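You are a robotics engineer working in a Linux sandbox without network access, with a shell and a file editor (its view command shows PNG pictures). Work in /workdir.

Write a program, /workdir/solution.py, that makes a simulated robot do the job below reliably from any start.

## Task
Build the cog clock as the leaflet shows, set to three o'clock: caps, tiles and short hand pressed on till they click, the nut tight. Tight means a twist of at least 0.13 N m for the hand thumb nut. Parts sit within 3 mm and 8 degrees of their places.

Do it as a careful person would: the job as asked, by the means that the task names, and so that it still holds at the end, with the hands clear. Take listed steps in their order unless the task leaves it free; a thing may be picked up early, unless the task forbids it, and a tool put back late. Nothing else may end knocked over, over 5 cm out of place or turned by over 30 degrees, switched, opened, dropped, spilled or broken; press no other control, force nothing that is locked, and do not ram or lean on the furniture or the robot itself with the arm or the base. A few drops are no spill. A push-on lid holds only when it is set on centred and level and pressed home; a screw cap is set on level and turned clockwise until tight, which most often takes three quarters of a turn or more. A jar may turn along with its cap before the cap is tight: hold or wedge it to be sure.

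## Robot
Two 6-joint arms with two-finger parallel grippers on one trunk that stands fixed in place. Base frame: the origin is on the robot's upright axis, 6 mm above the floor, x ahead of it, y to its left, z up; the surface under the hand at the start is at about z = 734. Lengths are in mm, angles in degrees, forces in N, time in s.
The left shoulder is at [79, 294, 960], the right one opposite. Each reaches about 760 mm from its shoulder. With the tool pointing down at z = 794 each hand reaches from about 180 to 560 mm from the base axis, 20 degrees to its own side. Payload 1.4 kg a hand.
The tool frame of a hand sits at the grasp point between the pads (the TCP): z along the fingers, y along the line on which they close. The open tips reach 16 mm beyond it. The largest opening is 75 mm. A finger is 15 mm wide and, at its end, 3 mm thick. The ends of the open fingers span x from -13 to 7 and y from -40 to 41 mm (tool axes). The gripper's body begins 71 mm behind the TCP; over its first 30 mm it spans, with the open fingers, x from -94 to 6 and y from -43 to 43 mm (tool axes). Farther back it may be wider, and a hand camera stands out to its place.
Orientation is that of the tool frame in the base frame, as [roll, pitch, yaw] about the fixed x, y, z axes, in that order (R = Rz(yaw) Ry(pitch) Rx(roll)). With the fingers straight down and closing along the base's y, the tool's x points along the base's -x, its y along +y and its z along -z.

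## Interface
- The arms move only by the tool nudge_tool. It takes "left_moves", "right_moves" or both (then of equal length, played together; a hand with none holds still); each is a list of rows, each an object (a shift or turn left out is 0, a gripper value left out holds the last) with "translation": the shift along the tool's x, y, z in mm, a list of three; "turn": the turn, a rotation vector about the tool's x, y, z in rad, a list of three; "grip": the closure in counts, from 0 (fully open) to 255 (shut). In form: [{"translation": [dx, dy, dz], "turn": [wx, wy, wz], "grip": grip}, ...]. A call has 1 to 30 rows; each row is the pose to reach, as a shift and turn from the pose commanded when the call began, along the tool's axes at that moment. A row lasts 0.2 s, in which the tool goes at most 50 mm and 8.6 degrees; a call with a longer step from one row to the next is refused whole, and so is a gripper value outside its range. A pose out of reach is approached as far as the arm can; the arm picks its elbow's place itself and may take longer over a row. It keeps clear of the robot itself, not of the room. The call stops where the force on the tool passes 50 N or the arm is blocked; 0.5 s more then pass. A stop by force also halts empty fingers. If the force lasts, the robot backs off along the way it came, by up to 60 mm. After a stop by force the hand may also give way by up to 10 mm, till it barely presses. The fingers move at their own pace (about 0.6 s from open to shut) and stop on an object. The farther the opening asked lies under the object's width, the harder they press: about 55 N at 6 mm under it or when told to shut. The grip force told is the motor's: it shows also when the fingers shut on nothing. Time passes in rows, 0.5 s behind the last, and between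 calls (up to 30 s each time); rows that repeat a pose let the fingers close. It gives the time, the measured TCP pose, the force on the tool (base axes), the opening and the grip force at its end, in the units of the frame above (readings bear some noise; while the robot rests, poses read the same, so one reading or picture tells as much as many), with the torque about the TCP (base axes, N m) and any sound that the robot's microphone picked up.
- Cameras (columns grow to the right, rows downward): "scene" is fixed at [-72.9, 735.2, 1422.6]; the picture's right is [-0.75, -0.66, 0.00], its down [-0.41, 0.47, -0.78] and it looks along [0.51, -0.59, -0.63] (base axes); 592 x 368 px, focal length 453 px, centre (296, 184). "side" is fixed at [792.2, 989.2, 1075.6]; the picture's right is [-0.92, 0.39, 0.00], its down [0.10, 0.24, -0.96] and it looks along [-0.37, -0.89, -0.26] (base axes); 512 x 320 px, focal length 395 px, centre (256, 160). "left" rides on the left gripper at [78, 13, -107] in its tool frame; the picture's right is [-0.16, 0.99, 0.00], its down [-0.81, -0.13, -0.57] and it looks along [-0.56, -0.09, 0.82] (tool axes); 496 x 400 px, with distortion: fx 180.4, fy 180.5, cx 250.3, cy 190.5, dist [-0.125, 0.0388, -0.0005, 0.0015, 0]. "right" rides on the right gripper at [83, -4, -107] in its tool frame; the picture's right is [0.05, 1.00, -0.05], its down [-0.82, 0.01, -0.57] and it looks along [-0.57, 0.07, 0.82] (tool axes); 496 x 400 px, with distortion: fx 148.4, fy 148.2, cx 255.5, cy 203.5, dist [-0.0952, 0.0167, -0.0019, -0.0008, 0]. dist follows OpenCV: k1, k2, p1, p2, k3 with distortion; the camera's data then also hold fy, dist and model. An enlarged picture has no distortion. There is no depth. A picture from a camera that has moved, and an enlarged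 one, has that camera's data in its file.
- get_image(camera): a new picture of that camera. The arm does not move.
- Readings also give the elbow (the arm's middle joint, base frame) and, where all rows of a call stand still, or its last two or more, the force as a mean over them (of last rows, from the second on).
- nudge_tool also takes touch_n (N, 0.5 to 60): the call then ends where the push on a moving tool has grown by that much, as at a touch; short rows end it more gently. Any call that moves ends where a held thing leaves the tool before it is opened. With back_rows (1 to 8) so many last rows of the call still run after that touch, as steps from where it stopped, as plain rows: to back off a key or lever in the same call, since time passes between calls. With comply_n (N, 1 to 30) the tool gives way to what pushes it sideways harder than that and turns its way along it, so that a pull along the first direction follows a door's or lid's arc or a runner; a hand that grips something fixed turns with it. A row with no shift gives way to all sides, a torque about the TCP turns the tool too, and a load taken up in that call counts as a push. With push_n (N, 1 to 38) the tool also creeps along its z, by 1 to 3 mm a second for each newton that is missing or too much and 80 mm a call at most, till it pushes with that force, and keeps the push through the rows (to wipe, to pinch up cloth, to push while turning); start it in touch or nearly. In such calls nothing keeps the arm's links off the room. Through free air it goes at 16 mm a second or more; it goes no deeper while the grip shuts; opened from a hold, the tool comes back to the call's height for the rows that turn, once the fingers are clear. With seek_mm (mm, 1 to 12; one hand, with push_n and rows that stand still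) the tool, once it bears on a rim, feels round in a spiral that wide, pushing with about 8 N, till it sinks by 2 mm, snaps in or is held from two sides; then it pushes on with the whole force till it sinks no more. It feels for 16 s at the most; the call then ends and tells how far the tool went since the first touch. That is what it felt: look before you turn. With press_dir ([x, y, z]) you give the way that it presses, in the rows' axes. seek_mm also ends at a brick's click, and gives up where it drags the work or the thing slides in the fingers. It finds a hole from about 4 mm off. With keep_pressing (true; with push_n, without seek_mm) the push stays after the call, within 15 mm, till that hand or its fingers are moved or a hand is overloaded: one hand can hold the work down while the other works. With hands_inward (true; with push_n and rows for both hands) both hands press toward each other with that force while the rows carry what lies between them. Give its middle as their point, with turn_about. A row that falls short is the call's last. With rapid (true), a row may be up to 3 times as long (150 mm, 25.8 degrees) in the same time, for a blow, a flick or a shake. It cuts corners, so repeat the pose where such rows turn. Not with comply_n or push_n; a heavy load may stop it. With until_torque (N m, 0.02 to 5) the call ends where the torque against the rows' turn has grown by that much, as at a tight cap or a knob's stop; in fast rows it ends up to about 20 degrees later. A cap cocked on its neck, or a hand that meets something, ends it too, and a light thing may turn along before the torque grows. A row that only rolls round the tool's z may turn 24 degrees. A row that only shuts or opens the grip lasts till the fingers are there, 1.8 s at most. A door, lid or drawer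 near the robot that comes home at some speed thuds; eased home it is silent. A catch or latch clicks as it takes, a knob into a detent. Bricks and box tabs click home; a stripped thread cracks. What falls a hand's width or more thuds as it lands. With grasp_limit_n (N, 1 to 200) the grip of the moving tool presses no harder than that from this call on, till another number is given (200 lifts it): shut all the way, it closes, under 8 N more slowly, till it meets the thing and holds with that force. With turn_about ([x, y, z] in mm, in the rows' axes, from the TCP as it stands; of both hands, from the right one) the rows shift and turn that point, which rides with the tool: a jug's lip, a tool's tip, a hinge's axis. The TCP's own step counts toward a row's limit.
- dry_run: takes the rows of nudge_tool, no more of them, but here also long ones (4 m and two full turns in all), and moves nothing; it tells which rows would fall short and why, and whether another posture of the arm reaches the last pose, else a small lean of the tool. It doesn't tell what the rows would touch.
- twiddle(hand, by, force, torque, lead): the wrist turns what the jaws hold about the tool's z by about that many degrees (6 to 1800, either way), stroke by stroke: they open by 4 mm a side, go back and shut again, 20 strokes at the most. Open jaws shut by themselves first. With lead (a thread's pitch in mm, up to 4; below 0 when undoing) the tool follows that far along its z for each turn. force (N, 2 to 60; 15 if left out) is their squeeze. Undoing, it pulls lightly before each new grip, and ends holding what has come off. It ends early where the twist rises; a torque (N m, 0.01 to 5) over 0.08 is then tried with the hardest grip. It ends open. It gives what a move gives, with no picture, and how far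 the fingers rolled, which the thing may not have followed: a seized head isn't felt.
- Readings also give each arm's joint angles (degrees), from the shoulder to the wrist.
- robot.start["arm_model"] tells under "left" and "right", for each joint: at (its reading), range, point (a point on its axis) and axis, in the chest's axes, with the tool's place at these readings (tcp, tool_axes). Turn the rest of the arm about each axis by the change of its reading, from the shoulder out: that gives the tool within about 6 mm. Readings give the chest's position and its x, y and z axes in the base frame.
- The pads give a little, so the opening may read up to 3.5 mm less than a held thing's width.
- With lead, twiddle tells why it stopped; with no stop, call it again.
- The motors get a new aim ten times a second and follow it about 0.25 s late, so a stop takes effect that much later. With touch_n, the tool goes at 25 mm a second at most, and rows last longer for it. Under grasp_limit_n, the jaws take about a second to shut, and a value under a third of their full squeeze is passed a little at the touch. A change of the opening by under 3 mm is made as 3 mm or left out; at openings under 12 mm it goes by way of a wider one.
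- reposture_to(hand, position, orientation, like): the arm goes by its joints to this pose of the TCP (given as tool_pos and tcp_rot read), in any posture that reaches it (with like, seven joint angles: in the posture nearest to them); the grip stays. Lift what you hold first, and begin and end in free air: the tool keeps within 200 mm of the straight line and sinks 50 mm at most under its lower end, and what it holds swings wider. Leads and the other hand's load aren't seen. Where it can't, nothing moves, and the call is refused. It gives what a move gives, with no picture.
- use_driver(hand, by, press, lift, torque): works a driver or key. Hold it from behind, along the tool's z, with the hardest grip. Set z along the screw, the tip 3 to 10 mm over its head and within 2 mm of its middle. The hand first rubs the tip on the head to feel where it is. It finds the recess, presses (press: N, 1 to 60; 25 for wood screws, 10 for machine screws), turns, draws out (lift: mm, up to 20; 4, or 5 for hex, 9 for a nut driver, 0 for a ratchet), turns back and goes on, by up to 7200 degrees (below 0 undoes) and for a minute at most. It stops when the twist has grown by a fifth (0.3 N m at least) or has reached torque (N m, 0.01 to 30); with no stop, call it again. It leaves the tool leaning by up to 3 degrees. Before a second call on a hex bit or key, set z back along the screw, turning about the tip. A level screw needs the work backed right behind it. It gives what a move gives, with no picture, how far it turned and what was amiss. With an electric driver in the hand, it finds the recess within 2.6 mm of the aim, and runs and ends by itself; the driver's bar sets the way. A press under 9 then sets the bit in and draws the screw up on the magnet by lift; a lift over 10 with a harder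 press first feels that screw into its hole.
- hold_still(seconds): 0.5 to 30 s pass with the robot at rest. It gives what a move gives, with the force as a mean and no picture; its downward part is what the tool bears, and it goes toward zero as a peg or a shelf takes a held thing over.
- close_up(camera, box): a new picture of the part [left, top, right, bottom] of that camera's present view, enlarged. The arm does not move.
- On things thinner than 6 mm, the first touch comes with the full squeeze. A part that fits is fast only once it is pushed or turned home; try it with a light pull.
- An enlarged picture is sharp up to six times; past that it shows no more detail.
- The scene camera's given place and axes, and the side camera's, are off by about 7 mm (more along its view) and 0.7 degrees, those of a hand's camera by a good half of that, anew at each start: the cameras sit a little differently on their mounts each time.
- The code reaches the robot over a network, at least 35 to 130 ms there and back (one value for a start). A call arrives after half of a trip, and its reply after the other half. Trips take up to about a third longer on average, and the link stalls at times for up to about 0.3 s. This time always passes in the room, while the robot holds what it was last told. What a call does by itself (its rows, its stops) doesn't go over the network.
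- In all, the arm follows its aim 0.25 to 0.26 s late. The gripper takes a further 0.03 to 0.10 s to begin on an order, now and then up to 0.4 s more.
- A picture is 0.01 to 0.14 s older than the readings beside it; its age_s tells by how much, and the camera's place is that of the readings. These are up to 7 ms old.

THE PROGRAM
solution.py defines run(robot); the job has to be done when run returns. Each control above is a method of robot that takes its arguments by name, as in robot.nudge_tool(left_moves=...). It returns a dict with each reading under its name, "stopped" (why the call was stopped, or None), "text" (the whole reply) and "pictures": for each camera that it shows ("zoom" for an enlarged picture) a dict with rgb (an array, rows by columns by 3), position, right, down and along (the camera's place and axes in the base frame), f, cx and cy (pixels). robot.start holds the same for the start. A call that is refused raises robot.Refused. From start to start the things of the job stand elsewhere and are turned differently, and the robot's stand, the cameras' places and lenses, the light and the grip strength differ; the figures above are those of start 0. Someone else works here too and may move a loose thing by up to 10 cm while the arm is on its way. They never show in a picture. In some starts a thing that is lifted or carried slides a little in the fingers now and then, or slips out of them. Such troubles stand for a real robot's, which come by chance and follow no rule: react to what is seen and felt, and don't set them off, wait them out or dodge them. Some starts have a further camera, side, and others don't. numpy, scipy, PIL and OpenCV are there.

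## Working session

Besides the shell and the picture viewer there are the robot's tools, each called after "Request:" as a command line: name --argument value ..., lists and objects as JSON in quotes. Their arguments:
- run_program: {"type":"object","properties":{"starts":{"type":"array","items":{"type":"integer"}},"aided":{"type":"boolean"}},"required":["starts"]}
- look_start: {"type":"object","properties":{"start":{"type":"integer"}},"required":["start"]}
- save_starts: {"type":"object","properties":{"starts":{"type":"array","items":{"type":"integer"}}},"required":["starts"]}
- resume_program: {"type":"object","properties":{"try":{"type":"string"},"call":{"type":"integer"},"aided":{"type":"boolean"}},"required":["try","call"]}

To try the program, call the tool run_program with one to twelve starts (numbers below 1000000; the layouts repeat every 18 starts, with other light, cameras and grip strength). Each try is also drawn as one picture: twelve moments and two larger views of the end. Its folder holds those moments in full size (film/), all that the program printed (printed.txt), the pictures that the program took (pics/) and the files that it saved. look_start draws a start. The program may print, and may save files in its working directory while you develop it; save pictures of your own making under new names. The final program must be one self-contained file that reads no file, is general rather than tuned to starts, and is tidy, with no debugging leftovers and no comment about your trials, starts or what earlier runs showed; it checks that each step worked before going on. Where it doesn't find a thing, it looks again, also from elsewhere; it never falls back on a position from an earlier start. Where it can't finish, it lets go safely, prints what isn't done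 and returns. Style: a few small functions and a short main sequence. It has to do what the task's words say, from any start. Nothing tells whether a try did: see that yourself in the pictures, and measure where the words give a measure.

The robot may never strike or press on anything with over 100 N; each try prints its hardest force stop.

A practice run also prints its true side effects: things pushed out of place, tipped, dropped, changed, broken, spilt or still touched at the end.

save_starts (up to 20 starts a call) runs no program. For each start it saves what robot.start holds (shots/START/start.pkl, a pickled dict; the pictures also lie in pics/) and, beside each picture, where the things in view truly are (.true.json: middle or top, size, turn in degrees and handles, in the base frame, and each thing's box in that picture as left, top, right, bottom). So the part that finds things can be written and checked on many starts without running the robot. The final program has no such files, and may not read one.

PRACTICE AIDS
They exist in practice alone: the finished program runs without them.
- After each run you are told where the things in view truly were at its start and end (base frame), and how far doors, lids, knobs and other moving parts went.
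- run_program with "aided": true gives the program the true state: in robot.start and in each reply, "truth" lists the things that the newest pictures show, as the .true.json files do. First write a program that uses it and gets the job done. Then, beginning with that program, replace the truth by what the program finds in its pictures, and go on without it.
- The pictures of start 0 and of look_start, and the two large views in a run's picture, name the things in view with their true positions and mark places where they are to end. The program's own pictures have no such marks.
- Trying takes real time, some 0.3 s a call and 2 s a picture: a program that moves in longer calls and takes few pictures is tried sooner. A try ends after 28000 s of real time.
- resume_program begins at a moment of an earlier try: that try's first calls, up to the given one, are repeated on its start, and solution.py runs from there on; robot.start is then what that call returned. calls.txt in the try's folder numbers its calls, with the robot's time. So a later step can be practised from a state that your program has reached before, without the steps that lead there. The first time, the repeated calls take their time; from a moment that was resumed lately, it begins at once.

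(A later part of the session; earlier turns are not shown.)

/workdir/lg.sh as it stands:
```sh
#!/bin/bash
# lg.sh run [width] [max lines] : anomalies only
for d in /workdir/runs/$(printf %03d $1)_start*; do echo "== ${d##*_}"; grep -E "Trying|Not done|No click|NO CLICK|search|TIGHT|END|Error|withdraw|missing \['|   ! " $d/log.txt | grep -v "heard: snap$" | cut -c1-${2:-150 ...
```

Request:
run_program --starts '[0,1,2,3,6,7,8,9,10,11,14,15]'

```text
start 0: the program ran to its end; ended at 598 s after 444 calls; force stops 0; side effects: cogs panel is still touched; picture: runs/029_start0/film.png
truly, at the start (base frame, mm): copper cog wheel middle [356.0, 362.0, 751.0], turned 98.0 degrees; silver cog wheel middle [398.0, 511.0, 751.0], turned 24.0 degrees; teal cog wheel middle [601.0, 396.0, 751.0], turned 64.0 degrees; gold cog wheel middle [353.0, 183.0, 751.0], turned -18.0 degrees; red cog wheel middle [336.0, 463.0, 751.0], turned 99.0 degrees; blue cog wheel middle [609.0, 528.0, 751.0], turned -113.0 degrees; long clock hand middle [700.0, 146.0, 738.0], turned -111.0 degrees; arbor cap middle [373.0, -29.0, 751.0], turned -169.0 degrees; arbor cap middle [450.0, -207.0, 751.0], turned -81.0 degrees; number twelve tile middle [516.0, 4.0, 750.0], turned -74.0 degrees; number three tile middle [380.0, -74.0, 750.0], turned 6.0 degrees; number six tile middle [343.0, 64.0, 739.0], turned -86.0 degrees; number nine tile middle [533.0, -199.0, 750.0], turned 155.0 degrees; short clock hand middle [415.0, -123.0, 750.0], turned 162.0 degrees; hand thumb nut middle [531.0, -45.0, 750.0], turned -170.0 degrees; clock panel middle [515.0, 174.0, 791.0], turned -87.0 degrees
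truly, at the end (base frame, mm): copper cog wheel middle [527.0, 218.0, 780.0], turned 81.0 degrees; silver cog wheel middle [532.0, 132.0, 780.0], turned -21.0 degrees; teal cog wheel middle [455.0, 170.0, 780.0], turned 46.0 degrees; gold cog wheel middle [554.0, 176.0, 793.0], turned -14.0 degrees; red cog wheel middle [477.0, 214.0, 793.0], turned 52.0 degrees; blue cog wheel middle [483.0, 129.0, 793.0], turned -158.0 degrees; long clock hand middle [700.0, 146.0, 738.0], turned -111.0 degrees; arbor cap middle [554.0, 176.0, 805.0], turned 100.0 degrees; arbor cap middle [478.0, 214.0, 805.0], turned -136.0 degrees; arbor cap middle [483.0, 129.0, 805.0], turned -10.0 degrees; number twelve tile middle [516.0, 4.0, 750.0], turned -74.0 degrees; number three tile middle [511.0, 76.0, 779.0], turned -86.0 degrees; number six tile middle [408.0, 167.0, 778.0], turned -87.0 degrees; number nine tile middle [499.0, 270.0, 778.0], turned -87.0 degrees; short clock hand middle [415.0, -123.0, 750.0], turned 162.0 degrees; hand thumb nut middle [531.0, -45.0, 750.0], turned -170.0 degrees

start 1: the program ran to its end; ended at 1120 s after 842 calls; force stops 0; side effects: none; picture: runs/029_start1/film.png
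truly, at the start (base frame, mm): copper cog wheel middle [555.0, 480.0, 750.0], turned 67.0 degrees; silver cog wheel middle [358.0, 378.0, 750.0], turned -29.0 degrees; teal cog wheel middle [702.0, 428.0, 740.0], turned 158.0 degrees; gold cog wheel middle [320.0, 505.0, 750.0], turned 158.0 degrees; red cog wheel middle [417.0, 476.0, 750.0], turned 46.0 degrees; blue cog wheel middle [483.0, 378.0, 750.0], turned 83.0 degrees; long clock hand middle [632.0, 18.0, 749.0], turned -45.0 degrees; arbor cap middle [471.0, 7.0, 750.0], turned -25.0 degrees; arbor cap middle [601.0, -196.0, 750.0], turned -141.0 degrees; arbor cap middle [477.0, -93.0, 750.0], turned 132.0 degrees; number twelve tile middle [404.0, -194.0, 749.0], turned -70.0 degrees; number three tile middle [371.0, -112.0, 749.0], turned -18.0 degrees; number six tile middle [526.0, -6.0, 749.0], turned 125.0 degrees; number nine tile middle [490.0, -159.0, 749.0], turned 141.0 degrees; short clock hand middle [336.0, -33.0, 738.0], turned -87.0 degrees; hand thumb nut middle [347.0, 122.0, 749.0], turned 161.0 degrees
truly, at the end (base frame, mm): copper cog wheel middle [509.0, 210.0, 777.0], turned 35.0 degrees; silver cog wheel middle [516.0, 130.0, 777.0], turned -67.0 degrees; teal cog wheel middle [443.0, 164.0, 777.0], turned 137.0 degrees; gold cog wheel middle [536.0, 172.0, 789.0], turned 99.0 degrees; red cog wheel middle [463.0, 206.0, 789.0], turned 6.0 degrees; blue cog wheel middle [470.0, 126.0, 789.0], turned 49.0 degrees; long clock hand middle [522.0, 171.0, 821.0], turned 5.0 degrees; arbor cap middle [536.0, 172.0, 800.0], turned 2.0 degrees; arbor cap middle [463.0, 206.0, 800.0], turned -68.0 degrees; arbor cap middle [470.0, 126.0, 800.0], turned 154.0 degrees; number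 twelve tile middle [580.0, 177.0, 776.0], turned -84.0 degrees; number three tile middle [498.0, 77.0, 776.0], turned -85.0 degrees; number six tile middle [399.0, 160.0, 776.0], turned -85.0 degrees; number nine tile middle [481.0, 259.0, 776.0], turned -85.0 degrees; short clock hand middle [492.0, 148.0, 812.0], turned -85.0 degrees; hand thumb nut middle [490.0, 168.0, 829.0], turned 108.0 degrees

start 2: the program ran to its end; ended at 1192 s after 1029 calls; force stops 0; side effects: none; picture: runs/029_start2/film.png
truly, at the start (base frame, mm): copper cog wheel middle [353.0, 133.0, 746.0], turned -133.0 degrees; silver cog wheel middle [484.0, 184.0, 748.0], turned -42.0 degrees; teal cog wheel middle [669.0, 233.0, 748.0], turned 143.0 degrees; gold cog wheel middle [404.0, 323.0, 748.0], turned 48.0 degrees; red cog wheel middle [503.0, 276.0, 748.0], turned -160.0 degrees; blue cog wheel middle [581.0, 226.0, 748.0], turned -72.0 degrees; long clock hand middle [677.0, -288.0, 746.0], turned -104.0 degrees; arbor cap middle [449.0, -298.0, 747.0], turned 0.0 degrees; arbor cap middle [381.0, -110.0, 747.0], turned 69.0 degrees; number twelve tile middle [398.0, -287.0, 747.0], turned 51.0 degrees; number three tile middle [556.0, -414.0, 736.0], turned 116.0 degrees; number six tile middle [387.0, -161.0, 747.0], turned -32.0 degrees; number nine tile middle [385.0, -39.0, 747.0], turned 145.0 degrees; short clock hand middle [513.0, -244.0, 746.0], turned 91.0 degrees; hand thumb nut middle [508.0, -309.0, 747.0], turned 172.0 degrees; clock panel middle [545.0, -24.0, 787.0], turned -86.0 degrees
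truly, at the end (base frame, mm): copper cog wheel middle [549.0, 21.0, 776.0], turned -33.0 degrees; silver cog wheel middle [555.0, -62.0, 776.0], turned -68.0 degrees; teal cog wheel middle [480.0, -25.0, 776.0], turned 112.0 degrees; gold cog wheel middle [576.0, -19.0, 788.0], turned 20.0 degrees; red cog wheel middle [501.0, 18.0, 788.0], turned 178.0 degrees; blue cog wheel middle [507.0, -65.0, 788.0], turned -98.0 degrees; long clock hand middle [562.0, -23.0, 820.0], turned -2.0 degrees; arbor cap middle [507.0, -65.0, 799.0], turned 27.0 degrees; arbor cap middle [501.0, 18.0, 799.0], turned -54.0 degrees; arbor cap middle [576.0, -19.0, 799.0], turned 66.0 degrees; number twelve tile middle [622.0, -15.0, 774.0], turned -86.0 degrees; number three tile middle [535.0, -116.0, 774.0], turned -86.0 degrees; number six tile middle [434.0, -29.0, 774.0], turned -86.0 degrees; number nine tile middle [521.0, 72.0, 774.0], turned -86.0 degrees; short clock hand middle [530.0, -43.0, 812.0], turned -86.0 degrees; hand thumb nut middle [528.0, -22.0, 829.0], turned 160.0 degrees

start 3: the program ran to its end; ended at 1074 s after 799 calls; force stops 0; side effects: none; picture: runs/029_start3/film.png
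truly, at the start (base frame, mm): copper cog wheel middle [438.0, 325.0, 754.0], turned 136.0 degrees; silver cog wheel middle [294.0, 285.0, 754.0], turned -150.0 degrees; teal cog wheel middle [603.0, 313.0, 751.0], turned 140.0 degrees; gold cog wheel middle [349.0, 363.0, 754.0], turned -172.0 degrees; red cog wheel middle [279.0, 415.0, 754.0], turned 87.0 degrees; blue cog wheel middle [505.0, 454.0, 754.0], turned -122.0 degrees; long clock hand middle [625.0, 91.0, 742.0], turned -78.0 degrees; arbor cap middle [300.0, -101.0, 754.0], turned 22.0 degrees; arbor cap middle [276.0, 79.0, 743.0], turned 24.0 degrees; arbor cap middle [322.0, -165.0, 754.0], turned 63.0 degrees; number twelve tile middle [439.0, -250.0, 748.0], turned 118.0 degrees; number three tile middle [326.0, -215.0, 753.0], turned 33.0 degrees; number six tile middle [310.0, -69.0, 753.0], turned 83.0 degrees; number nine tile middle [272.0, 28.0, 743.0], turned 11.0 degrees; short clock hand middle [411.0, -69.0, 753.0], turned -102.0 degrees; hand thumb nut middle [467.0, -136.0, 753.0], turned -20.0 degrees
truly, at the end (base frame, mm): copper cog wheel middle [474.0, 171.0, 781.0], turned 102.0 degrees; silver cog wheel middle [466.0, 92.0, 781.0], turned -169.0 degrees; teal cog wheel middle [401.0, 139.0, 781.0], turned 102.0 degrees; gold cog wheel middle [493.0, 129.0, 793.0], turned 150.0 degrees; red cog wheel middle [428.0, 177.0, 793.0], turned -1.0 degrees; blue cog wheel middle [419.0, 97.0, 793.0], turned -175.0 degrees; long clock hand middle [479.0, 130.0, 824.0], turned -8.0 degrees; arbor cap middle [429.0, 177.0, 804.0], turned 52.0 degrees; arbor cap middle [493.0, 129.0, 804.0], turned -75.0 degrees; arbor cap middle [419.0, 97.0, 804.0], turned 86.0 degrees; number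 twelve tile middle [537.0, 124.0, 779.0], turned -96.0 degrees; number three tile middle [436.0, 44.0, 779.0], turned -96.0 degrees; number six tile middle [357.0, 145.0, 779.0], turned -97.0 degrees; number nine tile middle [458.0, 224.0, 779.0], turned -96.0 degrees; short clock hand middle [445.0, 114.0, 816.0], turned -96.0 degrees; hand thumb nut middle [447.0, 134.0, 832.0], turned -1.0 degrees

start 6: the program ran to its end; ended at 1191 s after 906 calls; force stops 0; side effects: none; picture: runs/029_start6/film.png
truly, at the start (base frame, mm): copper cog wheel middle [345.0, 302.0, 765.0], turned -170.0 degrees; silver cog wheel middle [534.0, 346.0, 765.0], turned -102.0 degrees; teal cog wheel middle [613.0, 391.0, 765.0], turned -92.0 degrees; gold cog wheel middle [472.0, 288.0, 765.0], turned 10.0 degrees; red cog wheel middle [524.0, 430.0, 765.0], turned -119.0 degrees; blue cog wheel middle [367.0, 497.0, 765.0], turned 11.0 degrees; long clock hand middle [565.0, -89.0, 764.0], turned 121.0 degrees; arbor cap middle [305.0, -35.0, 754.0], turned 150.0 degrees; arbor cap middle [305.0, 15.0, 757.0], turned -83.0 degrees; number twelve tile middle [410.0, -182.0, 765.0], turned 127.0 degrees; number three tile middle [300.0, -77.0, 754.0], turned -34.0 degrees; number six tile middle [350.0, -238.0, 765.0], turned 42.0 degrees; number nine tile middle [393.0, -229.0, 765.0], turned 130.0 degrees; short clock hand middle [476.0, -88.0, 764.0], turned 28.0 degrees; hand thumb nut middle [368.0, -82.0, 765.0], turned -173.0 degrees; clock panel middle [485.0, 127.0, 805.0], turned -90.0 degrees
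truly, at the end (base frame, mm): copper cog wheel middle [500.0, 171.0, 794.0], turned 174.0 degrees; silver cog wheel middle [499.0, 86.0, 794.0], turned -133.0 degrees; teal cog wheel middle [425.0, 129.0, 794.0], turned -125.0 degrees; gold cog wheel middle [524.0, 129.0, 807.0], turned -6.0 degrees; red cog wheel middle [450.0, 172.0, 807.0], turned -156.0 degrees; blue cog wheel middle [450.0, 86.0, 807.0], turned -43.0 degrees; long clock hand middle [509.0, 128.0, 840.0], turned -1.0 degrees; arbor cap middle [450.0, 86.0, 818.0], turned -166.0 degrees; arbor cap middle [451.0, 172.0, 818.0], turned 132.0 degrees; arbor cap middle [524.0, 128.0, 818.0], turned 154.0 degrees; number twelve tile middle [571.0, 128.0, 792.0], turned -91.0 degrees; number three tile middle [474.0, 33.0, 792.0], turned -90.0 degrees; number six tile middle [379.0, 130.0, 792.0], turned -90.0 degrees; number nine tile middle [476.0, 225.0, 792.0], turned -91.0 degrees; short clock hand middle [475.0, 107.0, 831.0], turned -90.0 degrees; hand thumb nut middle [475.0, 129.0, 848.0], turned 158.0 degrees

start 7: the program ran to its end; ended at 1039 s after 789 calls; force stops 0; side effects: none; picture: runs/029_start7/film.png
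truly, at the start (base frame, mm): copper cog wheel middle [235.0, 265.0, 761.0], turned -108.0 degrees; silver cog wheel middle [375.0, 286.0, 761.0], turned 164.0 degrees; teal cog wheel middle [442.0, 445.0, 761.0], turned -84.0 degrees; gold cog wheel middle [486.0, 293.0, 761.0], turned 132.0 degrees; red cog wheel middle [215.0, 358.0, 761.0], turned 94.0 degrees; blue cog wheel middle [336.0, 436.0, 761.0], turned 55.0 degrees; long clock hand middle [507.0, -121.0, 759.0], turned -140.0 degrees; arbor cap middle [414.0, -297.0, 750.0], turned 163.0 degrees; arbor cap middle [255.0, 13.0, 760.0], turned -59.0 degrees; arbor cap middle [258.0, -106.0, 750.0], turned 91.0 degrees; number twelve tile middle [296.0, -222.0, 760.0], turned 86.0 degrees; number three tile middle [431.0, -246.0, 760.0], turned -14.0 degrees; number six tile middle [319.0, -278.0, 760.0], turned 147.0 degrees; number nine tile middle [356.0, -135.0, 760.0], turned 156.0 degrees; short clock hand middle [297.0, -142.0, 759.0], turned -6.0 degrees; hand thumb nut middle [397.0, -127.0, 760.0], turned -145.0 degrees
truly, at the end (base frame, mm): copper cog wheel middle [425.0, 142.0, 788.0], turned -73.0 degrees; silver cog wheel middle [433.0, 60.0, 788.0], turned 132.0 degrees; teal cog wheel middle [358.0, 94.0, 788.0], turned -145.0 degrees; gold cog wheel middle [453.0, 104.0, 801.0], turned 107.0 degrees; red cog wheel middle [377.0, 138.0, 801.0], turned 18.0 degrees; blue cog wheel middle [386.0, 56.0, 801.0], turned -7.0 degrees; long clock hand middle [438.0, 102.0, 833.0], turned 5.0 degrees; arbor cap middle [386.0, 56.0, 812.0], turned -149.0 degrees; arbor cap middle [453.0, 104.0, 812.0], turned -29.0 degrees; arbor cap middle [377.0, 138.0, 812.0], turned -132.0 degrees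; number twelve tile middle [498.0, 108.0, 787.0], turned -84.0 degrees; number three tile middle [414.0, 6.0, 787.0], turned -84.0 degrees; number six tile middle [312.0, 90.0, 787.0], turned -85.0 degrees; number nine tile middle [396.0, 192.0, 787.0], turned -84.0 degrees; short clock hand middle [407.0, 78.0, 824.0], turned -85.0 degrees; hand thumb nut middle [405.0, 99.0, 841.0], turned 35.0 degrees

start 8: the program ran to its end; ended at 1247 s after 986 calls; force stops 0; side effects: none; picture: runs/029_start8/film.png
truly, at the start (base frame, mm): copper cog wheel middle [344.0, 132.0, 744.0], turned 7.0 degrees; silver cog wheel middle [574.0, 438.0, 748.0], turned 150.0 degrees; teal cog wheel middle [644.0, 266.0, 748.0], turned 64.0 degrees; gold cog wheel middle [502.0, 250.0, 748.0], turned -104.0 degrees; red cog wheel middle [382.0, 319.0, 748.0], turned -104.0 degrees; blue cog wheel middle [588.0, 371.0, 748.0], turned 142.0 degrees; long clock hand middle [677.0, -134.0, 749.0], turned -167.0 degrees; arbor cap middle [509.0, -288.0, 748.0], turned 136.0 degrees; arbor cap middle [642.0, -235.0, 748.0], turned 170.0 degrees; arbor cap middle [390.0, -55.0, 748.0], turned -114.0 degrees; number twelve tile middle [443.0, -252.0, 747.0], turned 114.0 degrees; number three tile middle [551.0, -111.0, 747.0], turned 116.0 degrees; number six tile middle [598.0, -308.0, 741.0], turned 9.0 degrees; number nine tile middle [509.0, -146.0, 747.0], turned -6.0 degrees; short clock hand middle [379.0, -148.0, 747.0], turned 151.0 degrees; hand thumb nut middle [490.0, -203.0, 747.0], turned -37.0 degrees
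truly, at the end (base frame, mm): copper cog wheel middle [536.0, 125.0, 776.0], turned 88.0 degrees; silver cog wheel middle [544.0, 42.0, 776.0], turned 107.0 degrees; teal cog wheel middle [467.0, 77.0, 776.0], turned 38.0 degrees; gold cog wheel middle [564.0, 86.0, 789.0], turned -130.0 degrees; red cog wheel middle [488.0, 121.0, 789.0], turned -131.0 degrees; blue cog wheel middle [496.0, 37.0, 789.0], turned 108.0 degrees; long clock hand middle [550.0, 81.0, 821.0], turned -1.0 degrees; arbor cap middle [495.0, 37.0, 800.0], turned 171.0 degrees; arbor cap middle [488.0, 121.0, 800.0], turned -155.0 degrees; arbor cap middle [564.0, 86.0, 800.0], turned -96.0 degrees; number twelve tile middle [610.0, 90.0, 775.0], turned -85.0 degrees; number three tile middle [524.0, -13.0, 775.0], turned -85.0 degrees; number six tile middle [421.0, 72.0, 775.0], turned -85.0 degrees; number nine tile middle [507.0, 176.0, 775.0], turned -85.0 degrees; short clock hand middle [518.0, 60.0, 813.0], turned -84.0 degrees; hand thumb nut middle [516.0, 81.0, 830.0], turned 150.0 degrees

start 9: the program ran to its end; ended at 2338 s after 2487 calls; force stops 0; side effects: cogs short on the floor; picture: runs/029_start9/film.png
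truly, at the start (base frame, mm): copper cog wheel middle [246.0, 302.0, 754.0], turned 107.0 degrees; silver cog wheel middle [468.0, 410.0, 756.0], turned -18.0 degrees; teal cog wheel middle [581.0, 270.0, 752.0], turned -52.0 degrees; gold cog wheel middle [314.0, 369.0, 756.0], turned 89.0 degrees; red cog wheel middle [400.0, 249.0, 756.0], turned 109.0 degrees; blue cog wheel middle [450.0, 324.0, 756.0], turned -69.0 degrees; long clock hand middle [595.0, -153.0, 754.0], turned 24.0 degrees; arbor cap middle [303.0, 43.0, 756.0], turned -107.0 degrees; arbor cap middle [365.0, -56.0, 756.0], turned 81.0 degrees; number twelve tile middle [400.0, -269.0, 755.0], turned -36.0 degrees; number three tile middle [292.0, -8.0, 755.0], turned -105.0 degrees; number six tile middle [427.0, -308.0, 751.0], turned 83.0 degrees; number nine tile middle [339.0, -269.0, 755.0], turned 104.0 degrees; short clock hand middle [458.0, -87.0, 755.0], turned 51.0 degrees; hand thumb nut middle [368.0, -135.0, 755.0], turned 143.0 degrees; clock panel middle [445.0, 74.0, 795.0], turned -85.0 degrees
truly, at the end (base frame, mm): copper cog wheel middle [455.0, 117.0, 784.0], turned 89.0 degrees; silver cog wheel middle [462.0, 35.0, 784.0], turned -55.0 degrees; teal cog wheel middle [387.0, 70.0, 784.0], turned -79.0 degrees; gold cog wheel middle [483.0, 78.0, 796.0], turned 17.0 degrees; red cog wheel middle [407.0, 113.0, 796.0], turned 85.0 degrees; blue cog wheel middle [415.0, 30.0, 796.0], turned -109.0 degrees; long clock hand middle [595.0, -153.0, 754.0], turned 24.0 degrees; arbor cap middle [415.0, 30.0, 808.0], turned 147.0 degrees; arbor cap middle [483.0, 78.0, 808.0], turned 18.0 degrees; arbor cap middle [407.0, 113.0, 808.0], turned 98.0 degrees; number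 twelve tile middle [529.0, 82.0, 782.0], turned -85.0 degrees; number three tile middle [443.0, -20.0, 782.0], turned -85.0 degrees; number six tile middle [341.0, 65.0, 782.0], turned -85.0 degrees; number nine tile middle [427.0, 168.0, 782.0], turned -85.0 degrees; short clock hand middle [729.0, 100.0, 4.0], turned -20.0 degrees; hand thumb nut middle [368.0, -135.0, 755.0], turned 143.0 degrees

start 10: the program ran to its end; ended at 1120 s after 868 calls; force stops 0; side effects: none; picture: runs/029_start10/film.png
truly, at the start (base frame, mm): copper cog wheel middle [267.0, 153.0, 762.0], turned -8.0 degrees; silver cog wheel middle [331.0, 320.0, 766.0], turned 178.0 degrees; teal cog wheel middle [389.0, 267.0, 766.0], turned 89.0 degrees; gold cog wheel middle [432.0, 329.0, 766.0], turned -73.0 degrees; red cog wheel middle [506.0, 198.0, 766.0], turned 105.0 degrees; blue cog wheel middle [523.0, 336.0, 766.0], turned -96.0 degrees; long clock hand middle [597.0, -213.0, 754.0], turned -99.0 degrees; arbor cap middle [232.0, -203.0, 755.0], turned -140.0 degrees; arbor cap middle [237.0, -129.0, 755.0], turned 106.0 degrees; arbor cap middle [320.0, -377.0, 755.0], turned 142.0 degrees; number twelve tile middle [253.0, -234.0, 765.0], turned 25.0 degrees; number three tile middle [305.0, -302.0, 765.0], turned 152.0 degrees; number six tile middle [449.0, -179.0, 765.0], turned 169.0 degrees; number nine tile middle [268.0, -321.0, 765.0], turned -75.0 degrees; short clock hand middle [339.0, -234.0, 765.0], turned 164.0 degrees; hand thumb nut middle [481.0, -326.0, 765.0], turned -65.0 degrees
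truly, at the end (base frame, mm): copper cog wheel middle [452.0, 31.0, 793.0], turned 24.0 degrees; silver cog wheel middle [443.0, -50.0, 793.0], turned 138.0 degrees; teal cog wheel middle [377.0, -1.0, 793.0], turned 48.0 degrees; gold cog wheel middle [470.0, -12.0, 806.0], turned -114.0 degrees; red cog wheel middle [404.0, 36.0, 806.0], turned 66.0 degrees; blue cog wheel middle [395.0, -44.0, 806.0], turned -151.0 degrees; long clock hand middle [456.0, -11.0, 837.0], turned -8.0 degrees; arbor cap middle [405.0, 37.0, 817.0], turned -11.0 degrees; arbor cap middle [470.0, -12.0, 817.0], turned -129.0 degrees; arbor cap middle [396.0, -44.0, 817.0], turned -108.0 degrees; number twelve tile middle [515.0, -17.0, 792.0], turned -97.0 degrees; number three tile middle [413.0, -98.0, 792.0], turned -97.0 degrees; number six tile middle [332.0, 4.0, 792.0], turned -96.0 degrees; number nine tile middle [434.0, 85.0, 792.0], turned -96.0 degrees; short clock hand middle [421.0, -27.0, 829.0], turned -96.0 degrees; hand thumb nut middle [424.0, -6.0, 845.0], turned 179.0 degrees

start 11: the program ran to its end; ended at 1291 s after 1039 calls; force stops 0; side effects: none; picture: runs/029_start11/film.png
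truly, at the start (base frame, mm): copper cog wheel middle [564.0, 444.0, 753.0], turned 103.0 degrees; silver cog wheel middle [492.0, 387.0, 753.0], turned -83.0 degrees; teal cog wheel middle [350.0, 289.0, 753.0], turned -80.0 degrees; gold cog wheel middle [394.0, 490.0, 749.0], turned -44.0 degrees; red cog wheel middle [336.0, 208.0, 748.0], turned -40.0 degrees; blue cog wheel middle [606.0, 334.0, 753.0], turned 82.0 degrees; long clock hand middle [630.0, 0.0, 751.0], turned -127.0 degrees; arbor cap middle [487.0, -78.0, 753.0], turned 45.0 degrees; arbor cap middle [382.0, -118.0, 742.0], turned -136.0 degrees; arbor cap middle [385.0, 90.0, 753.0], turned -126.0 degrees; number twelve tile middle [464.0, -97.0, 752.0], turned 142.0 degrees; number three tile middle [538.0, -59.0, 752.0], turned 65.0 degrees; number six tile middle [474.0, -260.0, 741.0], turned 174.0 degrees; number nine tile middle [401.0, -264.0, 741.0], turned 99.0 degrees; short clock hand middle [584.0, -237.0, 741.0], turned 177.0 degrees; clock panel middle [537.0, 134.0, 793.0], turned -83.0 degrees
truly, at the end (base frame, mm): copper cog wheel middle [546.0, 187.0, 781.0], turned 78.0 degrees; silver cog wheel middle [554.0, 104.0, 781.0], turned -114.0 degrees; teal cog wheel middle [477.0, 138.0, 781.0], turned -96.0 degrees; gold cog wheel middle [574.0, 147.0, 794.0], turned -137.0 degrees; red cog wheel middle [498.0, 182.0, 794.0], turned -60.0 degrees; blue cog wheel middle [506.0, 99.0, 794.0], turned 48.0 degrees; long clock hand middle [559.0, 142.0, 826.0], turned -1.0 degrees; arbor cap middle [497.0, 182.0, 805.0], turned 70.0 degrees; arbor cap middle [505.0, 98.0, 805.0], turned -162.0 degrees; arbor cap middle [574.0, 147.0, 805.0], turned -119.0 degrees; number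 twelve tile middle [620.0, 152.0, 780.0], turned -85.0 degrees; number three tile middle [535.0, 48.0, 780.0], turned -85.0 degrees; number six tile middle [431.0, 133.0, 780.0], turned -85.0 degrees; number nine tile middle [516.0, 237.0, 780.0], turned -85.0 degrees; short clock hand middle [527.0, 121.0, 818.0], turned -85.0 degrees; hand thumb nut middle [526.0, 143.0, 835.0], turned 170.0 degrees

start 14: the program ran to its end; ended at 1292 s after 1020 calls; force stops 0; side effects: none; picture: runs/029_start14/film.png
truly, at the start (base frame, mm): copper cog wheel middle [516.0, 353.0, 765.0], turned -136.0 degrees; silver cog wheel middle [411.0, 388.0, 765.0], turned -19.0 degrees; teal cog wheel middle [705.0, 320.0, 761.0], turned -27.0 degrees; gold cog wheel middle [643.0, 397.0, 765.0], turned 110.0 degrees; red cog wheel middle [407.0, 295.0, 765.0], turned 173.0 degrees; blue cog wheel middle [532.0, 450.0, 765.0], turned 79.0 degrees; long clock hand middle [685.0, -57.0, 763.0], turned 44.0 degrees; arbor cap middle [499.0, -91.0, 765.0], turned -91.0 degrees; arbor cap middle [603.0, -123.0, 765.0], turned -154.0 degrees; arbor cap middle [364.0, -180.0, 755.0], turned -99.0 degrees; number twelve tile middle [429.0, -233.0, 764.0], turned -166.0 degrees; number three tile middle [435.0, -80.0, 764.0], turned -28.0 degrees; number six tile middle [419.0, -170.0, 764.0], turned -95.0 degrees; number nine tile middle [360.0, -244.0, 754.0], turned 99.0 degrees; short clock hand middle [364.0, -122.0, 764.0], turned 172.0 degrees; hand thumb nut middle [545.0, -67.0, 764.0], turned -179.0 degrees
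truly, at the end (base frame, mm): copper cog wheel middle [560.0, 174.0, 794.0], turned -158.0 degrees; silver cog wheel middle [558.0, 89.0, 794.0], turned -55.0 degrees; teal cog wheel middle [485.0, 133.0, 794.0], turned -48.0 degrees; gold cog wheel middle [584.0, 131.0, 807.0], turned 83.0 degrees; red cog wheel middle [511.0, 175.0, 807.0], turned 161.0 degrees; blue cog wheel middle [509.0, 90.0, 807.0], turned 35.0 degrees; long clock hand middle [569.0, 128.0, 840.0], turned -8.0 degrees; arbor cap middle [511.0, 175.0, 818.0], turned -59.0 degrees; arbor cap middle [584.0, 131.0, 818.0], turned -128.0 degrees; arbor cap middle [509.0, 90.0, 818.0], turned -110.0 degrees; number twelve tile middle [631.0, 130.0, 792.0], turned -91.0 degrees; number three tile middle [533.0, 36.0, 792.0], turned -91.0 degrees; number six tile middle [438.0, 134.0, 792.0], turned -91.0 degrees; number nine tile middle [537.0, 229.0, 792.0], turned -91.0 degrees; short clock hand middle [534.0, 110.0, 831.0], turned -91.0 degrees; hand thumb nut middle [535.0, 132.0, 849.0], turned -72.0 degrees

start 15: the program ran to its end; ended at 1241 s after 969 calls; force stops 0; side effects: none; picture: runs/029_start15/film.png
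truly, at the start (base frame, mm): copper cog wheel middle [355.0, 182.0, 754.0], turned 15.0 degrees; silver cog wheel middle [595.0, 427.0, 756.0], turned -59.0 degrees; teal cog wheel middle [530.0, 249.0, 756.0], turned -71.0 degrees; gold cog wheel middle [628.0, 326.0, 756.0], turned -127.0 degrees; red cog wheel middle [391.0, 403.0, 756.0], turned 114.0 degrees; blue cog wheel middle [474.0, 388.0, 756.0], turned 14.0 degrees; long clock hand middle [586.0, -322.0, 754.0], turned -44.0 degrees; arbor cap middle [345.0, 62.0, 745.0], turned 84.0 degrees; number twelve tile middle [396.0, -58.0, 755.0], turned -69.0 degrees; number three tile middle [374.0, -286.0, 755.0], turned -3.0 degrees; number six tile middle [373.0, -197.0, 755.0], turned -135.0 degrees; number nine tile middle [414.0, -277.0, 755.0], turned -96.0 degrees; short clock hand middle [455.0, -214.0, 755.0], turned 52.0 degrees; hand thumb nut middle [371.0, -140.0, 755.0], turned -10.0 degrees; clock panel middle [529.0, 66.0, 795.0], turned -91.0 degrees; clock board middle [514.0, 66.0, 745.0], turned -91.0 degrees
truly, at the end (base frame, mm): copper cog wheel middle [544.0, 112.0, 784.0], turned 90.0 degrees; silver cog wheel middle [537.0, 30.0, 784.0], turned -95.0 degrees; teal cog wheel middle [469.0, 77.0, 784.0], turned -88.0 degrees; gold cog wheel middle [563.0, 69.0, 796.0], turned -161.0 degrees; red cog wheel middle [497.0, 116.0, 796.0], turned 61.0 degrees; blue cog wheel middle [490.0, 35.0, 796.0], turned -34.0 degrees; long clock hand middle [549.0, 66.0, 827.0], turned -12.0 degrees; arbor cap middle [497.0, 116.0, 807.0], turned -79.0 degrees; arbor cap middle [564.0, 69.0, 807.0], turned 56.0 degrees; arbor cap middle [490.0, 34.0, 807.0], turned 161.0 degrees; number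 twelve tile middle [609.0, 65.0, 782.0], turned -95.0 degrees; number three tile middle [508.0, -19.0, 782.0], turned -95.0 degrees; number six tile middle [425.0, 81.0, 782.0], turned -95.0 degrees; number nine tile middle [525.0, 165.0, 782.0], turned -95.0 degrees; short clock hand middle [515.0, 52.0, 819.0], turned -95.0 degrees; hand thumb nut middle [517.0, 73.0, 836.0], turned -122.0 degrees
```

```bash
cd /workdir && ./lg.sh 29 150 8
```

```text
== start0
 578 c417 p188    ! nudge_tool right hand out of reach, approached as far as the arm can: row 17 (row 17: the arm would meet the other arm; short by 1
 578 c418 p188    ! nudge_tool right hand out of reach, approached as far as the arm can: row 1 (row 1: the arm would meet the other arm; short by 4.0
 582 c422 p188    ! nudge_tool left hand out of reach, approached as far as the arm can: row 2 (row 2: the arm would meet the other arm; short by 5.0 
 582 c423 p188    ! nudge_tool left hand out of reach, approached as far as the arm can: row 1 (row 1: the arm would meet the other arm; short by 8.0 
 583 c424 p188    ! nudge_tool left hand out of reach, approached as far as the arm can: row 1 (row 1: the arm would meet the other arm; short by 11.0
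 584 c425 p188    ! nudge_tool left hand out of reach, approached as far as the arm can: row 1 (row 1: the arm would meet the other arm; short by 12.0
   ... 12 more
 598 c444 p188 While withdrawing: it found no way there; nothing moved.
 598 c444 p188 END real 1137 s, in calls 900, cpu 87 rss 190 panel moved [ 1.9 -1.7 -0. ]
== start1
 388 c276 p147  search cap at 8 [ 593.2 -199.4  762.6]
 628 c437 p197    ! nudge_tool right hand out of reach, approached as far as the arm can: row 16 (row 16: the arm would meet the other arm; short by 1
 629 c438 p197    ! nudge_tool right hand out of reach, approached as far as the arm can: row 2 (row 2: the arm would meet the other arm; short by 7.0
 630 c439 p197    ! nudge_tool right hand out of reach, approached as far as the arm can: row 1 (row 1: the arm would meet the other arm; short by 4.0
 631 c440 p197    ! nudge_tool right hand out of reach, approached as far as the arm can: row 1 (row 1: the arm would meet the other arm; short by 5.0
 632 c441 p197    ! nudge_tool right hand out of reach, approached as far as the arm can: row 1 (row 1: the arm would meet the other arm; short by 4.0
   ... 17 more
1116 c841 p287 TIGHT 97 base 6 sd 1.9 1 -3 1 18 11 2 17 24 29 10 37 32 panel [-3.7 -0.3 -0.3]
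1120 c842 p287 END real 2135 s, in calls 1860, cpu 120 rss 191 panel moved [-3.3 -0.7 -0.1]
== start10
 231 c156 p96  search copper cog [266.7 148.5 762.2]
 303 c205 p121  search red cog [503.7 197.9 766.8]
 489 c336 p177    ! nudge_tool left hand out of reach, approached as far as the arm can: row 8 (row 8: the arm would meet the other arm; short by 21.0
 490 c337 p177    ! nudge_tool left hand out of reach, approached as far as the arm can: row 2 (row 2: the arm would meet the other arm; short by 3.0 
 494 c341 p177    ! nudge_tool right hand out of reach, approached as far as the arm can: row 3 (row 3: the arm would meet the other arm; short by 5.0
 495 c342 p177    ! nudge_tool right hand out of reach, approached as far as the arm can: row 1 (row 1: the arm would meet the other arm; short by 9.0
   ... 13 more
1115 c867 p292 TIGHT 114 base 6 sd 1.9 -1 1 -3 -1 3 -1 14 21 28 36 42 50 panel [-2.3 -1.6 -1. ]
1120 c868 p292 END real 2047 s, in calls 1763, cpu 123 rss 191 panel moved [-3.8 -3.8 -0.2]
== start11
 430 c321 p162  search tile IX [429.2 -17.6 747.5]
 497 c364 p186 Trying again: the tile IX does not go onto its pin.
1286 c1038 p331 TIGHT 113 base 9 sd 3.1 44 25 1 1 1 0 -1 -5 9 38 78 58 panel [-8.9 -1.1 -1. ]
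1291 c1039 p331 END real 2248 s, in calls 1963, cpu 140 rss 190 panel moved [-10.3  -6.   -1.4]
== start14
 154 c119 p84 surveyed [-378. -162.  377.  147.] missing ['teal cog']
 154 c119 p84  search teal cog None
 223 c158 p113  search teal cog [697.7 341.6 768.5]
 232 c163 p116  search teal cog [692.  335.9 765.1]
 249 c175 p120 Trying again: the teal cog does not sit right in the fingers.
 489 c365 p205  search cap at 12 [ 600.  -114.1  762.1]
1287 c1019 p350 TIGHT 118 base 7 sd 2.8 -6 2 -1 -3 -4 2 3 21 26 36 37 50 panel [-7.5  0.7 -1. ]
1292 c1020 p350 END real 2215 s, in calls 1858, cpu 169 rss 190 panel moved [-6.5 -0.2 -1.2]
== start15
1236 c968 p304 TIGHT 124 base 9 sd 2.6 1 -2 -5 0 -3 17 24 15 13 44 42 40 panel [-4.9 -2.2 -4.2]
1240 c969 p304 END real 2378 s, in calls 2089, cpu 138 rss 191 panel moved [-6.5 -3.2 -4.1]
== start2
 177 c132 p86  search silver cog [490.2 189.7 743.7]
1187 c1028 p331 TIGHT 111 base 10 sd 2.9 3 9 -1 2 1 0 -1 -4 24 38 31 31 panel [-3.5 -6.4  0.3]
1192 c1029 p331 END real 2310 s, in calls 1996, cpu 145 rss 190 panel moved [-3.6 -6.2  0. ]
== start3
 157 c116 p81 surveyed [-359. -164.  360.  150.] missing ['teal cog', 'tile XII']
 157 c116 p81  search teal cog None
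1069 c798 p315 TIGHT 107 base 5 sd 2.1 1 2 -1 0 -1 -1 15 19 32 37 39 44 panel [-6.4  1.  -7.1]
1074 c799 p315 END real 2072 s, in calls 1739, cpu 150 rss 191 panel moved [-12.5   1.   -9.1]
== start6
 149 c111 p76 surveyed [-377. -154.  378.  142.] missing ['cap at 12']
 380 c293 p162  search cap at 12 None
 702 c523 p283    ! nudge_tool right hand out of reach, approached as far as the arm can: row 14 (row 14: the arm would meet the other arm; short by 1
 703 c524 p283    ! nudge_tool right hand out of reach, approached as far as the arm can: row 2 (row 2: the arm would meet the other arm; short by 5.0
 704 c525 p283    ! nudge_tool right hand out of reach, approached as far as the arm can: row 1 (row 1: the arm would meet the other arm; short by 4.0
 704 c526 p283    ! nudge_tool right hand out of reach, approached as far as the arm can: row 1 (row 1: the arm would meet the other arm; short by 4.0
   ... 12 more
1186 c905 p366 TIGHT 96 base 7 sd 2.4 -2 0 1 14 19 25 25 9 32 42 40 27 panel [-2.6  0.7  0. ]
1190 c906 p366 END real 2170 s, in calls 1829, cpu 175 rss 191 panel moved [-2.2 -0.1 -0.2]
== start7
 268 c200 p120  search red cog [211.4 357.9 762.6]
 276 c204 p122    ! nudge_tool left hand out of reach, approached as far as the arm can: row 7 (row 7: the arm would meet the robot's body; short by 9
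 284 c212 p124 Trying again: the red cog does not sit right in the fingers.
 286 c213 p124    ! nudge_tool left hand out of reach, approached as far as the arm can: row 1 (row 1: the arm would meet the robot's body; short by 5
 288 c215 p124    ! nudge_tool left hand out of reach, approached as far as the arm can: row 1 (row 1: the arm would meet the robot's body; short by 3
1035 c788 p281 TIGHT 116 base 6 sd 2.3 0 2 -3 0 1 -5 15 24 27 34 42 49 panel [-5.1  0.5 -0.8]
1039 c789 p281 END real 2001 s, in calls 1729, cpu 116 rss 190 panel moved [-3.6 -0.3 -1.4]
== start8
 160 c124 p89 surveyed [-377. -156.  380.  146.] missing ['tile VI', 'long hand']
 483 c363 p189  search tile VI None
 526 c386 p199  search tile VI [405.3 -56.7 752.7]
 725 c517 p243  search long hand None
 748 c536 p258  search long hand [ 697.6 -140.9  739.8]
 757 c541 p261  search long hand [ 705.5 -136.7  740.5]
   ... 3 more
1240 c983 p342 TIGHT 111 base 7 sd 2.3 1 -3 4 6 7 27 32 -1 15 20 29 34 panel [-5.3 -5.1 -0.6]
1246 c986 p342 END real 2352 s, in calls 2023, cpu 162 rss 191 panel moved [-1.8 -3.3 -0.3]
== start9
 156 c118 p83 surveyed [-373. -160.  372.  149.] missing ['tile VI']
 507 c374 p189  search tile VI None
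 579 c421 p209    ! nudge_tool right hand out of reach, approached as far as the arm can: row 10 (row 10: the arm would meet the other arm; short by 1
 580 c422 p209    ! nudge_tool right hand out of reach, approached as far as the arm can: row 3 (row 3: the arm would meet the other arm; short by 5.0
 583 c425 p209    ! nudge_tool right hand out of reach, approached as far as the arm can: row 1 (row 1: the arm would meet the other arm; short by 5.0
 686 c485 p222    ! nudge_tool heard: thud
   ... 23 more
TimeoutError
2336 c2487 p1995 END real 3600 s, in calls 2591, cpu 839 rss 191 panel moved [ 0.6  0.3 -0.1]
```

```bash
cd /workdir; for s in 11 15 2; do echo "== $s"; grep -E "stroke|MISS" runs/029_start$s/log.txt | cut -c14-130 | tail -13;  grep confirm runs/029_start$s/log.txt | tail -1; done; grep -c MISS runs/029_start*/log.txt | tr '\n' ' '
```

```text
== 11
4   stroke [12  7  8  3  4  9]  o15.5 dz-3 r4.2 n4 [-0.4  0.9  1.1] [-1.6  0.7  0.2]
6   stroke [12 13  8  7  3  4]  o14.8 dz-2 r4.0 n3 [-1.2 -0.2 -0.8] [-2.   1.7  0.1]
9   stroke [13  9  7  5 10  5]  o15.5 dz-3 r3.8 n13 [-4.6  2.1 -3.4] [-3.1  0.8  0.2]
2   stroke [13 11  9 14 10  4]  o14.8 dz-3 r3.6 n13 [-1.9  0.  -0.9] [-4.7  0.   0.2]
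5   stroke [ 7  9  9 12  3  9]  o15.5 dz-2 r3.4 n13 [-2.8  0.9 -2.6] [-5.2  0.   0.3]
8   stroke [13 12  9  9 13 12]  o14.9 dz-2 r3.2 n13 [-3.9  2.2 -3.7] [-6.1 -1.4  0.1]
1   stroke [50 32] T o15.7 dz-3 r3.0 n13 [-4.4  1.7 -4.3] [-7.  -0.4  0.1]
4   stroke [7 9 7 9 7 7 8 1]  o15.0 dz-3 r2.8 n12 [ 0.3 -0.   0.6] [-8.2 -0.5 -0.3]
7   stroke [ 8 11 10 10  8  2]  o15.4 dz-4 r2.6 n8 [-0.6 -0.1 -0.7] [-6.3  0.3 -0.4]
0   stroke [53 34] T o15.6 dz-3 r2.6 n13 [-3.9  1.9 -4. ] [-5.7  1.3 -0.2]
23   stroke [10 10 10  9  8  4 18 47]  o15.4 dz-3 r2.6 n10 [-0.4 -0.4  1. ] [-8.1  0.3 -0.1]
26   stroke [87] T o15.5 dz-4 r2.6 n10 [-1.2 -0.1  0.2] [-5.6  0.2 -0.2]
29   stroke [67] T o15.5 dz-3 r2.6 n13 [-5.   2.5 -5.1] [-7.7  0.8  0.1]
1286 c1038 p331   confirm 0.44 [ 0.5  0.3 -0.1] tilt 0 
== 15
7   stroke [ 9  9 10  8  8 11]  o14.4 dz-2 r5.3 n13 [ 0.1  0.2 -1.9] [-5.8  0.1  0.3]
0   stroke [ 5 10  8  9  3  6]  o14.8 dz-2 r5.1 n12 [-0.   0.3  0.6] [-5.4  0.9  0.3]
3   stroke [15  9  9  6  9  9]  o14.4 dz-3 r4.9 n13 [-5.6  2.4 -4. ] [-5.2  0.6  0.3]
6   MISS r4.7 n12 [ 2.1 -2.8  3.9]
9   stroke [ 6  9  8  4  8 13]  o14.4 dz-3 r4.3 n13 [-2.6  1.1 -2.9] [-6.7  0.2 -0.1]
2   stroke [12 10  9  6  8  7]  o14.8 dz-3 r4.1 n13 [-1.9  0.9 -1. ] [-7.8  1.3  0.1]
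5   stroke [12 11 10 14 11 16]  o14.4 dz-3 r3.9 n13 [-4.6  2.3 -4. ] [-7.6  1.6 -0.3]
8   MISS r3.6 n12 [ 3.  -1.3  4.6]
0   stroke [10 10 13  7  5  8]  o14.4 dz-3 r3.2 n5 [ 0.4  0.1 -0.7] [-5.3  1.7 -0.4]
3   stroke [13 24 11 15 25 19 13 15 16 18 15 22]  o14.8 dz-3 r3.0 n13 [-3.2  2.7 -3.1] [-7.   1.8 -0.3]
6   stroke [ 7  5  9 10  7  4  9  6]  o14.4 dz-3 r2.8 n8 [ 3.6 -2.   4. ] [-6.9  1.7 -0.4]
9   stroke [26 33 24 22 53] T o15.2 dz-4 r2.6 n13 [-4.4  2.2 -4.4] [-5.1  2.3 -0.5]
2   stroke [51 49] T o15.2 dz-3 r2.4 n13 [-3.5  2.3 -4.7] [-6.6  1.5 -2.3]
1236 c968 p304   confirm 0.45 [0.4 0.8 0.3] tilt 0 
== 2
4   stroke [12 10  6 17 11]  o15.0 dz-3 r5.0 n13 [-3.8 -2.1 -3.8] [-2.1 -2.3  0.2]
7   stroke [12 19  9 12 18]  o15.1 dz-3 r4.8 n13 [-3.4 -2.5 -3.9] [-4.8 -4.3  0.5]
0   stroke [14 10 12  8  9]  o15.1 dz-3 r4.6 n13 [-3.  -1.6 -2.2] [-4.  -4.6  0.3]
3   stroke [12 11 10 10  6]  o14.8 dz-3 r4.5 n13 [-5.  -2.8 -4.4] [-3.3 -4.1  0.2]
6   MISS r4.3 n13 [4.  1.9 6.7]
8   stroke [ 9 10  9  7  3]  o15.1 dz-3 r3.9 n5 [ 0.5  0.9 -0.1] [-5.4 -6.7  0.4]
1   stroke [25 51] T o15.6 dz-4 r3.8 n13 [-3.  -2.6 -5.6] [-4.6 -5.   0.5]
4   stroke [14 12 14  9 10  9 14]  o15.1 dz-3 r3.6 n13 [-1.7 -1.  -1.6] [-3.1 -6.5  0.7]
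7   stroke [30 39 29 42 47] T o15.4 dz-4 r3.4 n13 [-4.3 -2.2 -4.3] [-3.1 -5.8  0.8]
0   stroke [17 19 16 17 13 20 10]  o14.8 dz-2 r3.3 n13 [-3.2 -1.8 -3.9] [-4.4 -7.6  0.6]
3   stroke [13 11 11  9  6]  o15.1 dz-3 r3.1 n11 [ 0.  -0.1 -0.3] [-4.4 -8.2  0.7]
26   stroke [35 49] T o15.6 dz-3 r3.0 n13 [-5.  -2.2 -4.8] [-3.1 -5.8  0.4]
29   stroke [41 41] T o15.6 dz-3 r2.8 n13 [-4.  -2.1 -5.2] [-4.8 -7.9  0.6]
1187 c1028 p331   confirm 0.46 [-0.1 -0.   0.4] tilt 0 
runs/029_start0/log.txt:0 runs/029_start1/log.txt:0 runs/029_start10/log.txt:0 runs/029_start11/log.txt:1 runs/029_start14/log.txt:0 runs/029_start15/log.txt:2 runs/029_start2/log.txt:1 runs/029_start3/log.txt:0 runs/029_start6/log.txt:0 runs/029_start7/log.txt:0 runs/029_start8/log.txt:0 runs/029_start9/log.txt:0 
```

```bash
cd /workdir && awk '/PART short/{f=1} f' runs/029_start9/log.txt | head -16 | cut -c1-150; echo; sed -n '/PART tile XII/,$p' runs/029_start0/log.txt | head -1; grep -B4 -A22 -m1 "would meet" runs/029_start0/log.txt | sed 's/out of reach, approached as far as the arm can//; s/the arm would meet the other arm/MEET/' | cut -c1-170
```

```text
 670 c477 p221 PART short hand
 670 c477 p221  plan right lean 20/20 j4 84 direct cost 1.9
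 681 c480 p222   id short hand [438. -96.] z-2.9 tilt 0 ( short hand 0.61 short hand 0.61 )
 685 c484 p222   creep [-0.6 -2.1  1. ] 3 [ 0.7  0.5 -0.1] F [2.5 0.8 0.6]
 686 c485 p222    ! nudge_tool heard: thud
 688 c486 p222    ! nudge_tool heard: thud, thud, thud, thud
 688 c486 p222   held vis 0.9 open 0.0 [0. 0. 0. 0. 0. 0.]
 688 c486 p222 Trying again: the short hand is not in the fingers.
 688 c486 p222  search short hand [438.5 -93.9 769.4]
 692 c489 p224   no [ 495. -170.  759.] ( short hand 0.04 long hand 0.02 )
 692 c490 p225   no [445. -11. 786.] ( long hand 0.14 short hand 0.10 )
 692 c491 p226   no [ 455. -195.  759.] ( long hand 0.02 short hand 0.02 )
 692 c492 p227   no [386. -11. 786.] ( short hand 0.11 long hand 0.07 )
 692 c493 p228   no [482.  -3. 786.] ( short hand 0.15 long hand 0.14 )
 692 c494 p229   no [464.  30. 786.] ( long hand 0.26 nut 0.19 )
 692 c495 p230   no [405.  32. 786.] ( nut 0.34 short hand 0.11 )

 565 c410 p184   seatcost 0.5 j4 56
 569 c413 p186   seat 0.61 0.50 [-3.2  1.1 14.9  0.1  0.8  0.7] F [-1.   0.2  1.2]
 573 c416 p188   seat 0.61 0.45 [-0.1 -0.4  1.   0.  -0.2 -0. ] F [-0.3 -0.3  4.6]
 573 c416 p188   prop [-73. -73.   4.] lean 46 dist 179
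 578 c417 p188    ! nudge_tool right hand : row 17 (row 17: MEET; short by 11.0 mm and 1.0 degrees)
 578 c418 p188    ! nudge_tool right hand : row 1 (row 1: MEET; short by 4.0 mm and 0.0 degrees)
 581 c421 p188   creep [  92.8 -270.2   95.6] 3 [  91.1 -267.1   92.1] F [ 2.7 -1.5  3.7]
 582 c422 p188    ! nudge_tool left hand : row 2 (row 2: MEET; short by 5.0 mm and 1.0 degrees)
 582 c423 p188    ! nudge_tool left hand : row 1 (row 1: MEET; short by 8.0 mm and 1.0 degrees)
 583 c424 p188    ! nudge_tool left hand : row 1 (row 1: MEET; short by 11.0 mm and 2.0 degrees)
 584 c425 p188    ! nudge_tool left hand : row 1 (row 1: MEET; short by 12.0 mm and 2.0 degrees)
 585 c426 p188    ! nudge_tool left hand : row 1 (row 1: MEET; short by 14.0 mm and 2.0 degrees)
 586 c427 p188    ! nudge_tool left hand : row 1 (row 1: MEET; short by 14.0 mm and 2.0 degrees)
 586 c428 p188    ! nudge_tool left hand : row 1 (row 1: MEET; short by 15.0 mm and 2.0 degrees)
 587 c429 p188    ! nudge_tool left hand : row 1 (row 1: MEET; short by 16.0 mm and 2.0 degrees)
 588 c430 p188    ! nudge_tool left hand : row 1 (row 1: MEET; short by 15.0 mm and 2.0 degrees)
 589 c431 p188   press [11, 11, 11, 10, 10, 11, 11, 10, 10] NO CLICK
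 591 c433 p188    ! nudge_tool left hand : row 1 (row 1: MEET; short by 7.0 mm and 0.0 degrees)
 592 c435 p188 Not done: it found no way there; nothing moved. The nut is not tight; still to be put on: tile III, tile XII, short hand, long hand, nut.
 593 c436 p188    ! nudge_tool left hand : row 1 (row 1: MEET; short by 10.0 mm and 0.0 degrees)
 594 c438 p188    ! nudge_tool left hand : row 1 (row 1: MEET; short by 42.0 mm and 5.0 degrees)
 595 c440 p188 While withdrawing: it found no way there; nothing moved.
 596 c442 p188 While withdrawing: it found no way there; nothing moved.
 598 c444 p188 While withdrawing: it found no way there; nothing moved.
 598 c444 p188 END real 1137 s, in calls 900, cpu 87 rss 190 panel moved [ 1.9 -1.7 -0. ]
```

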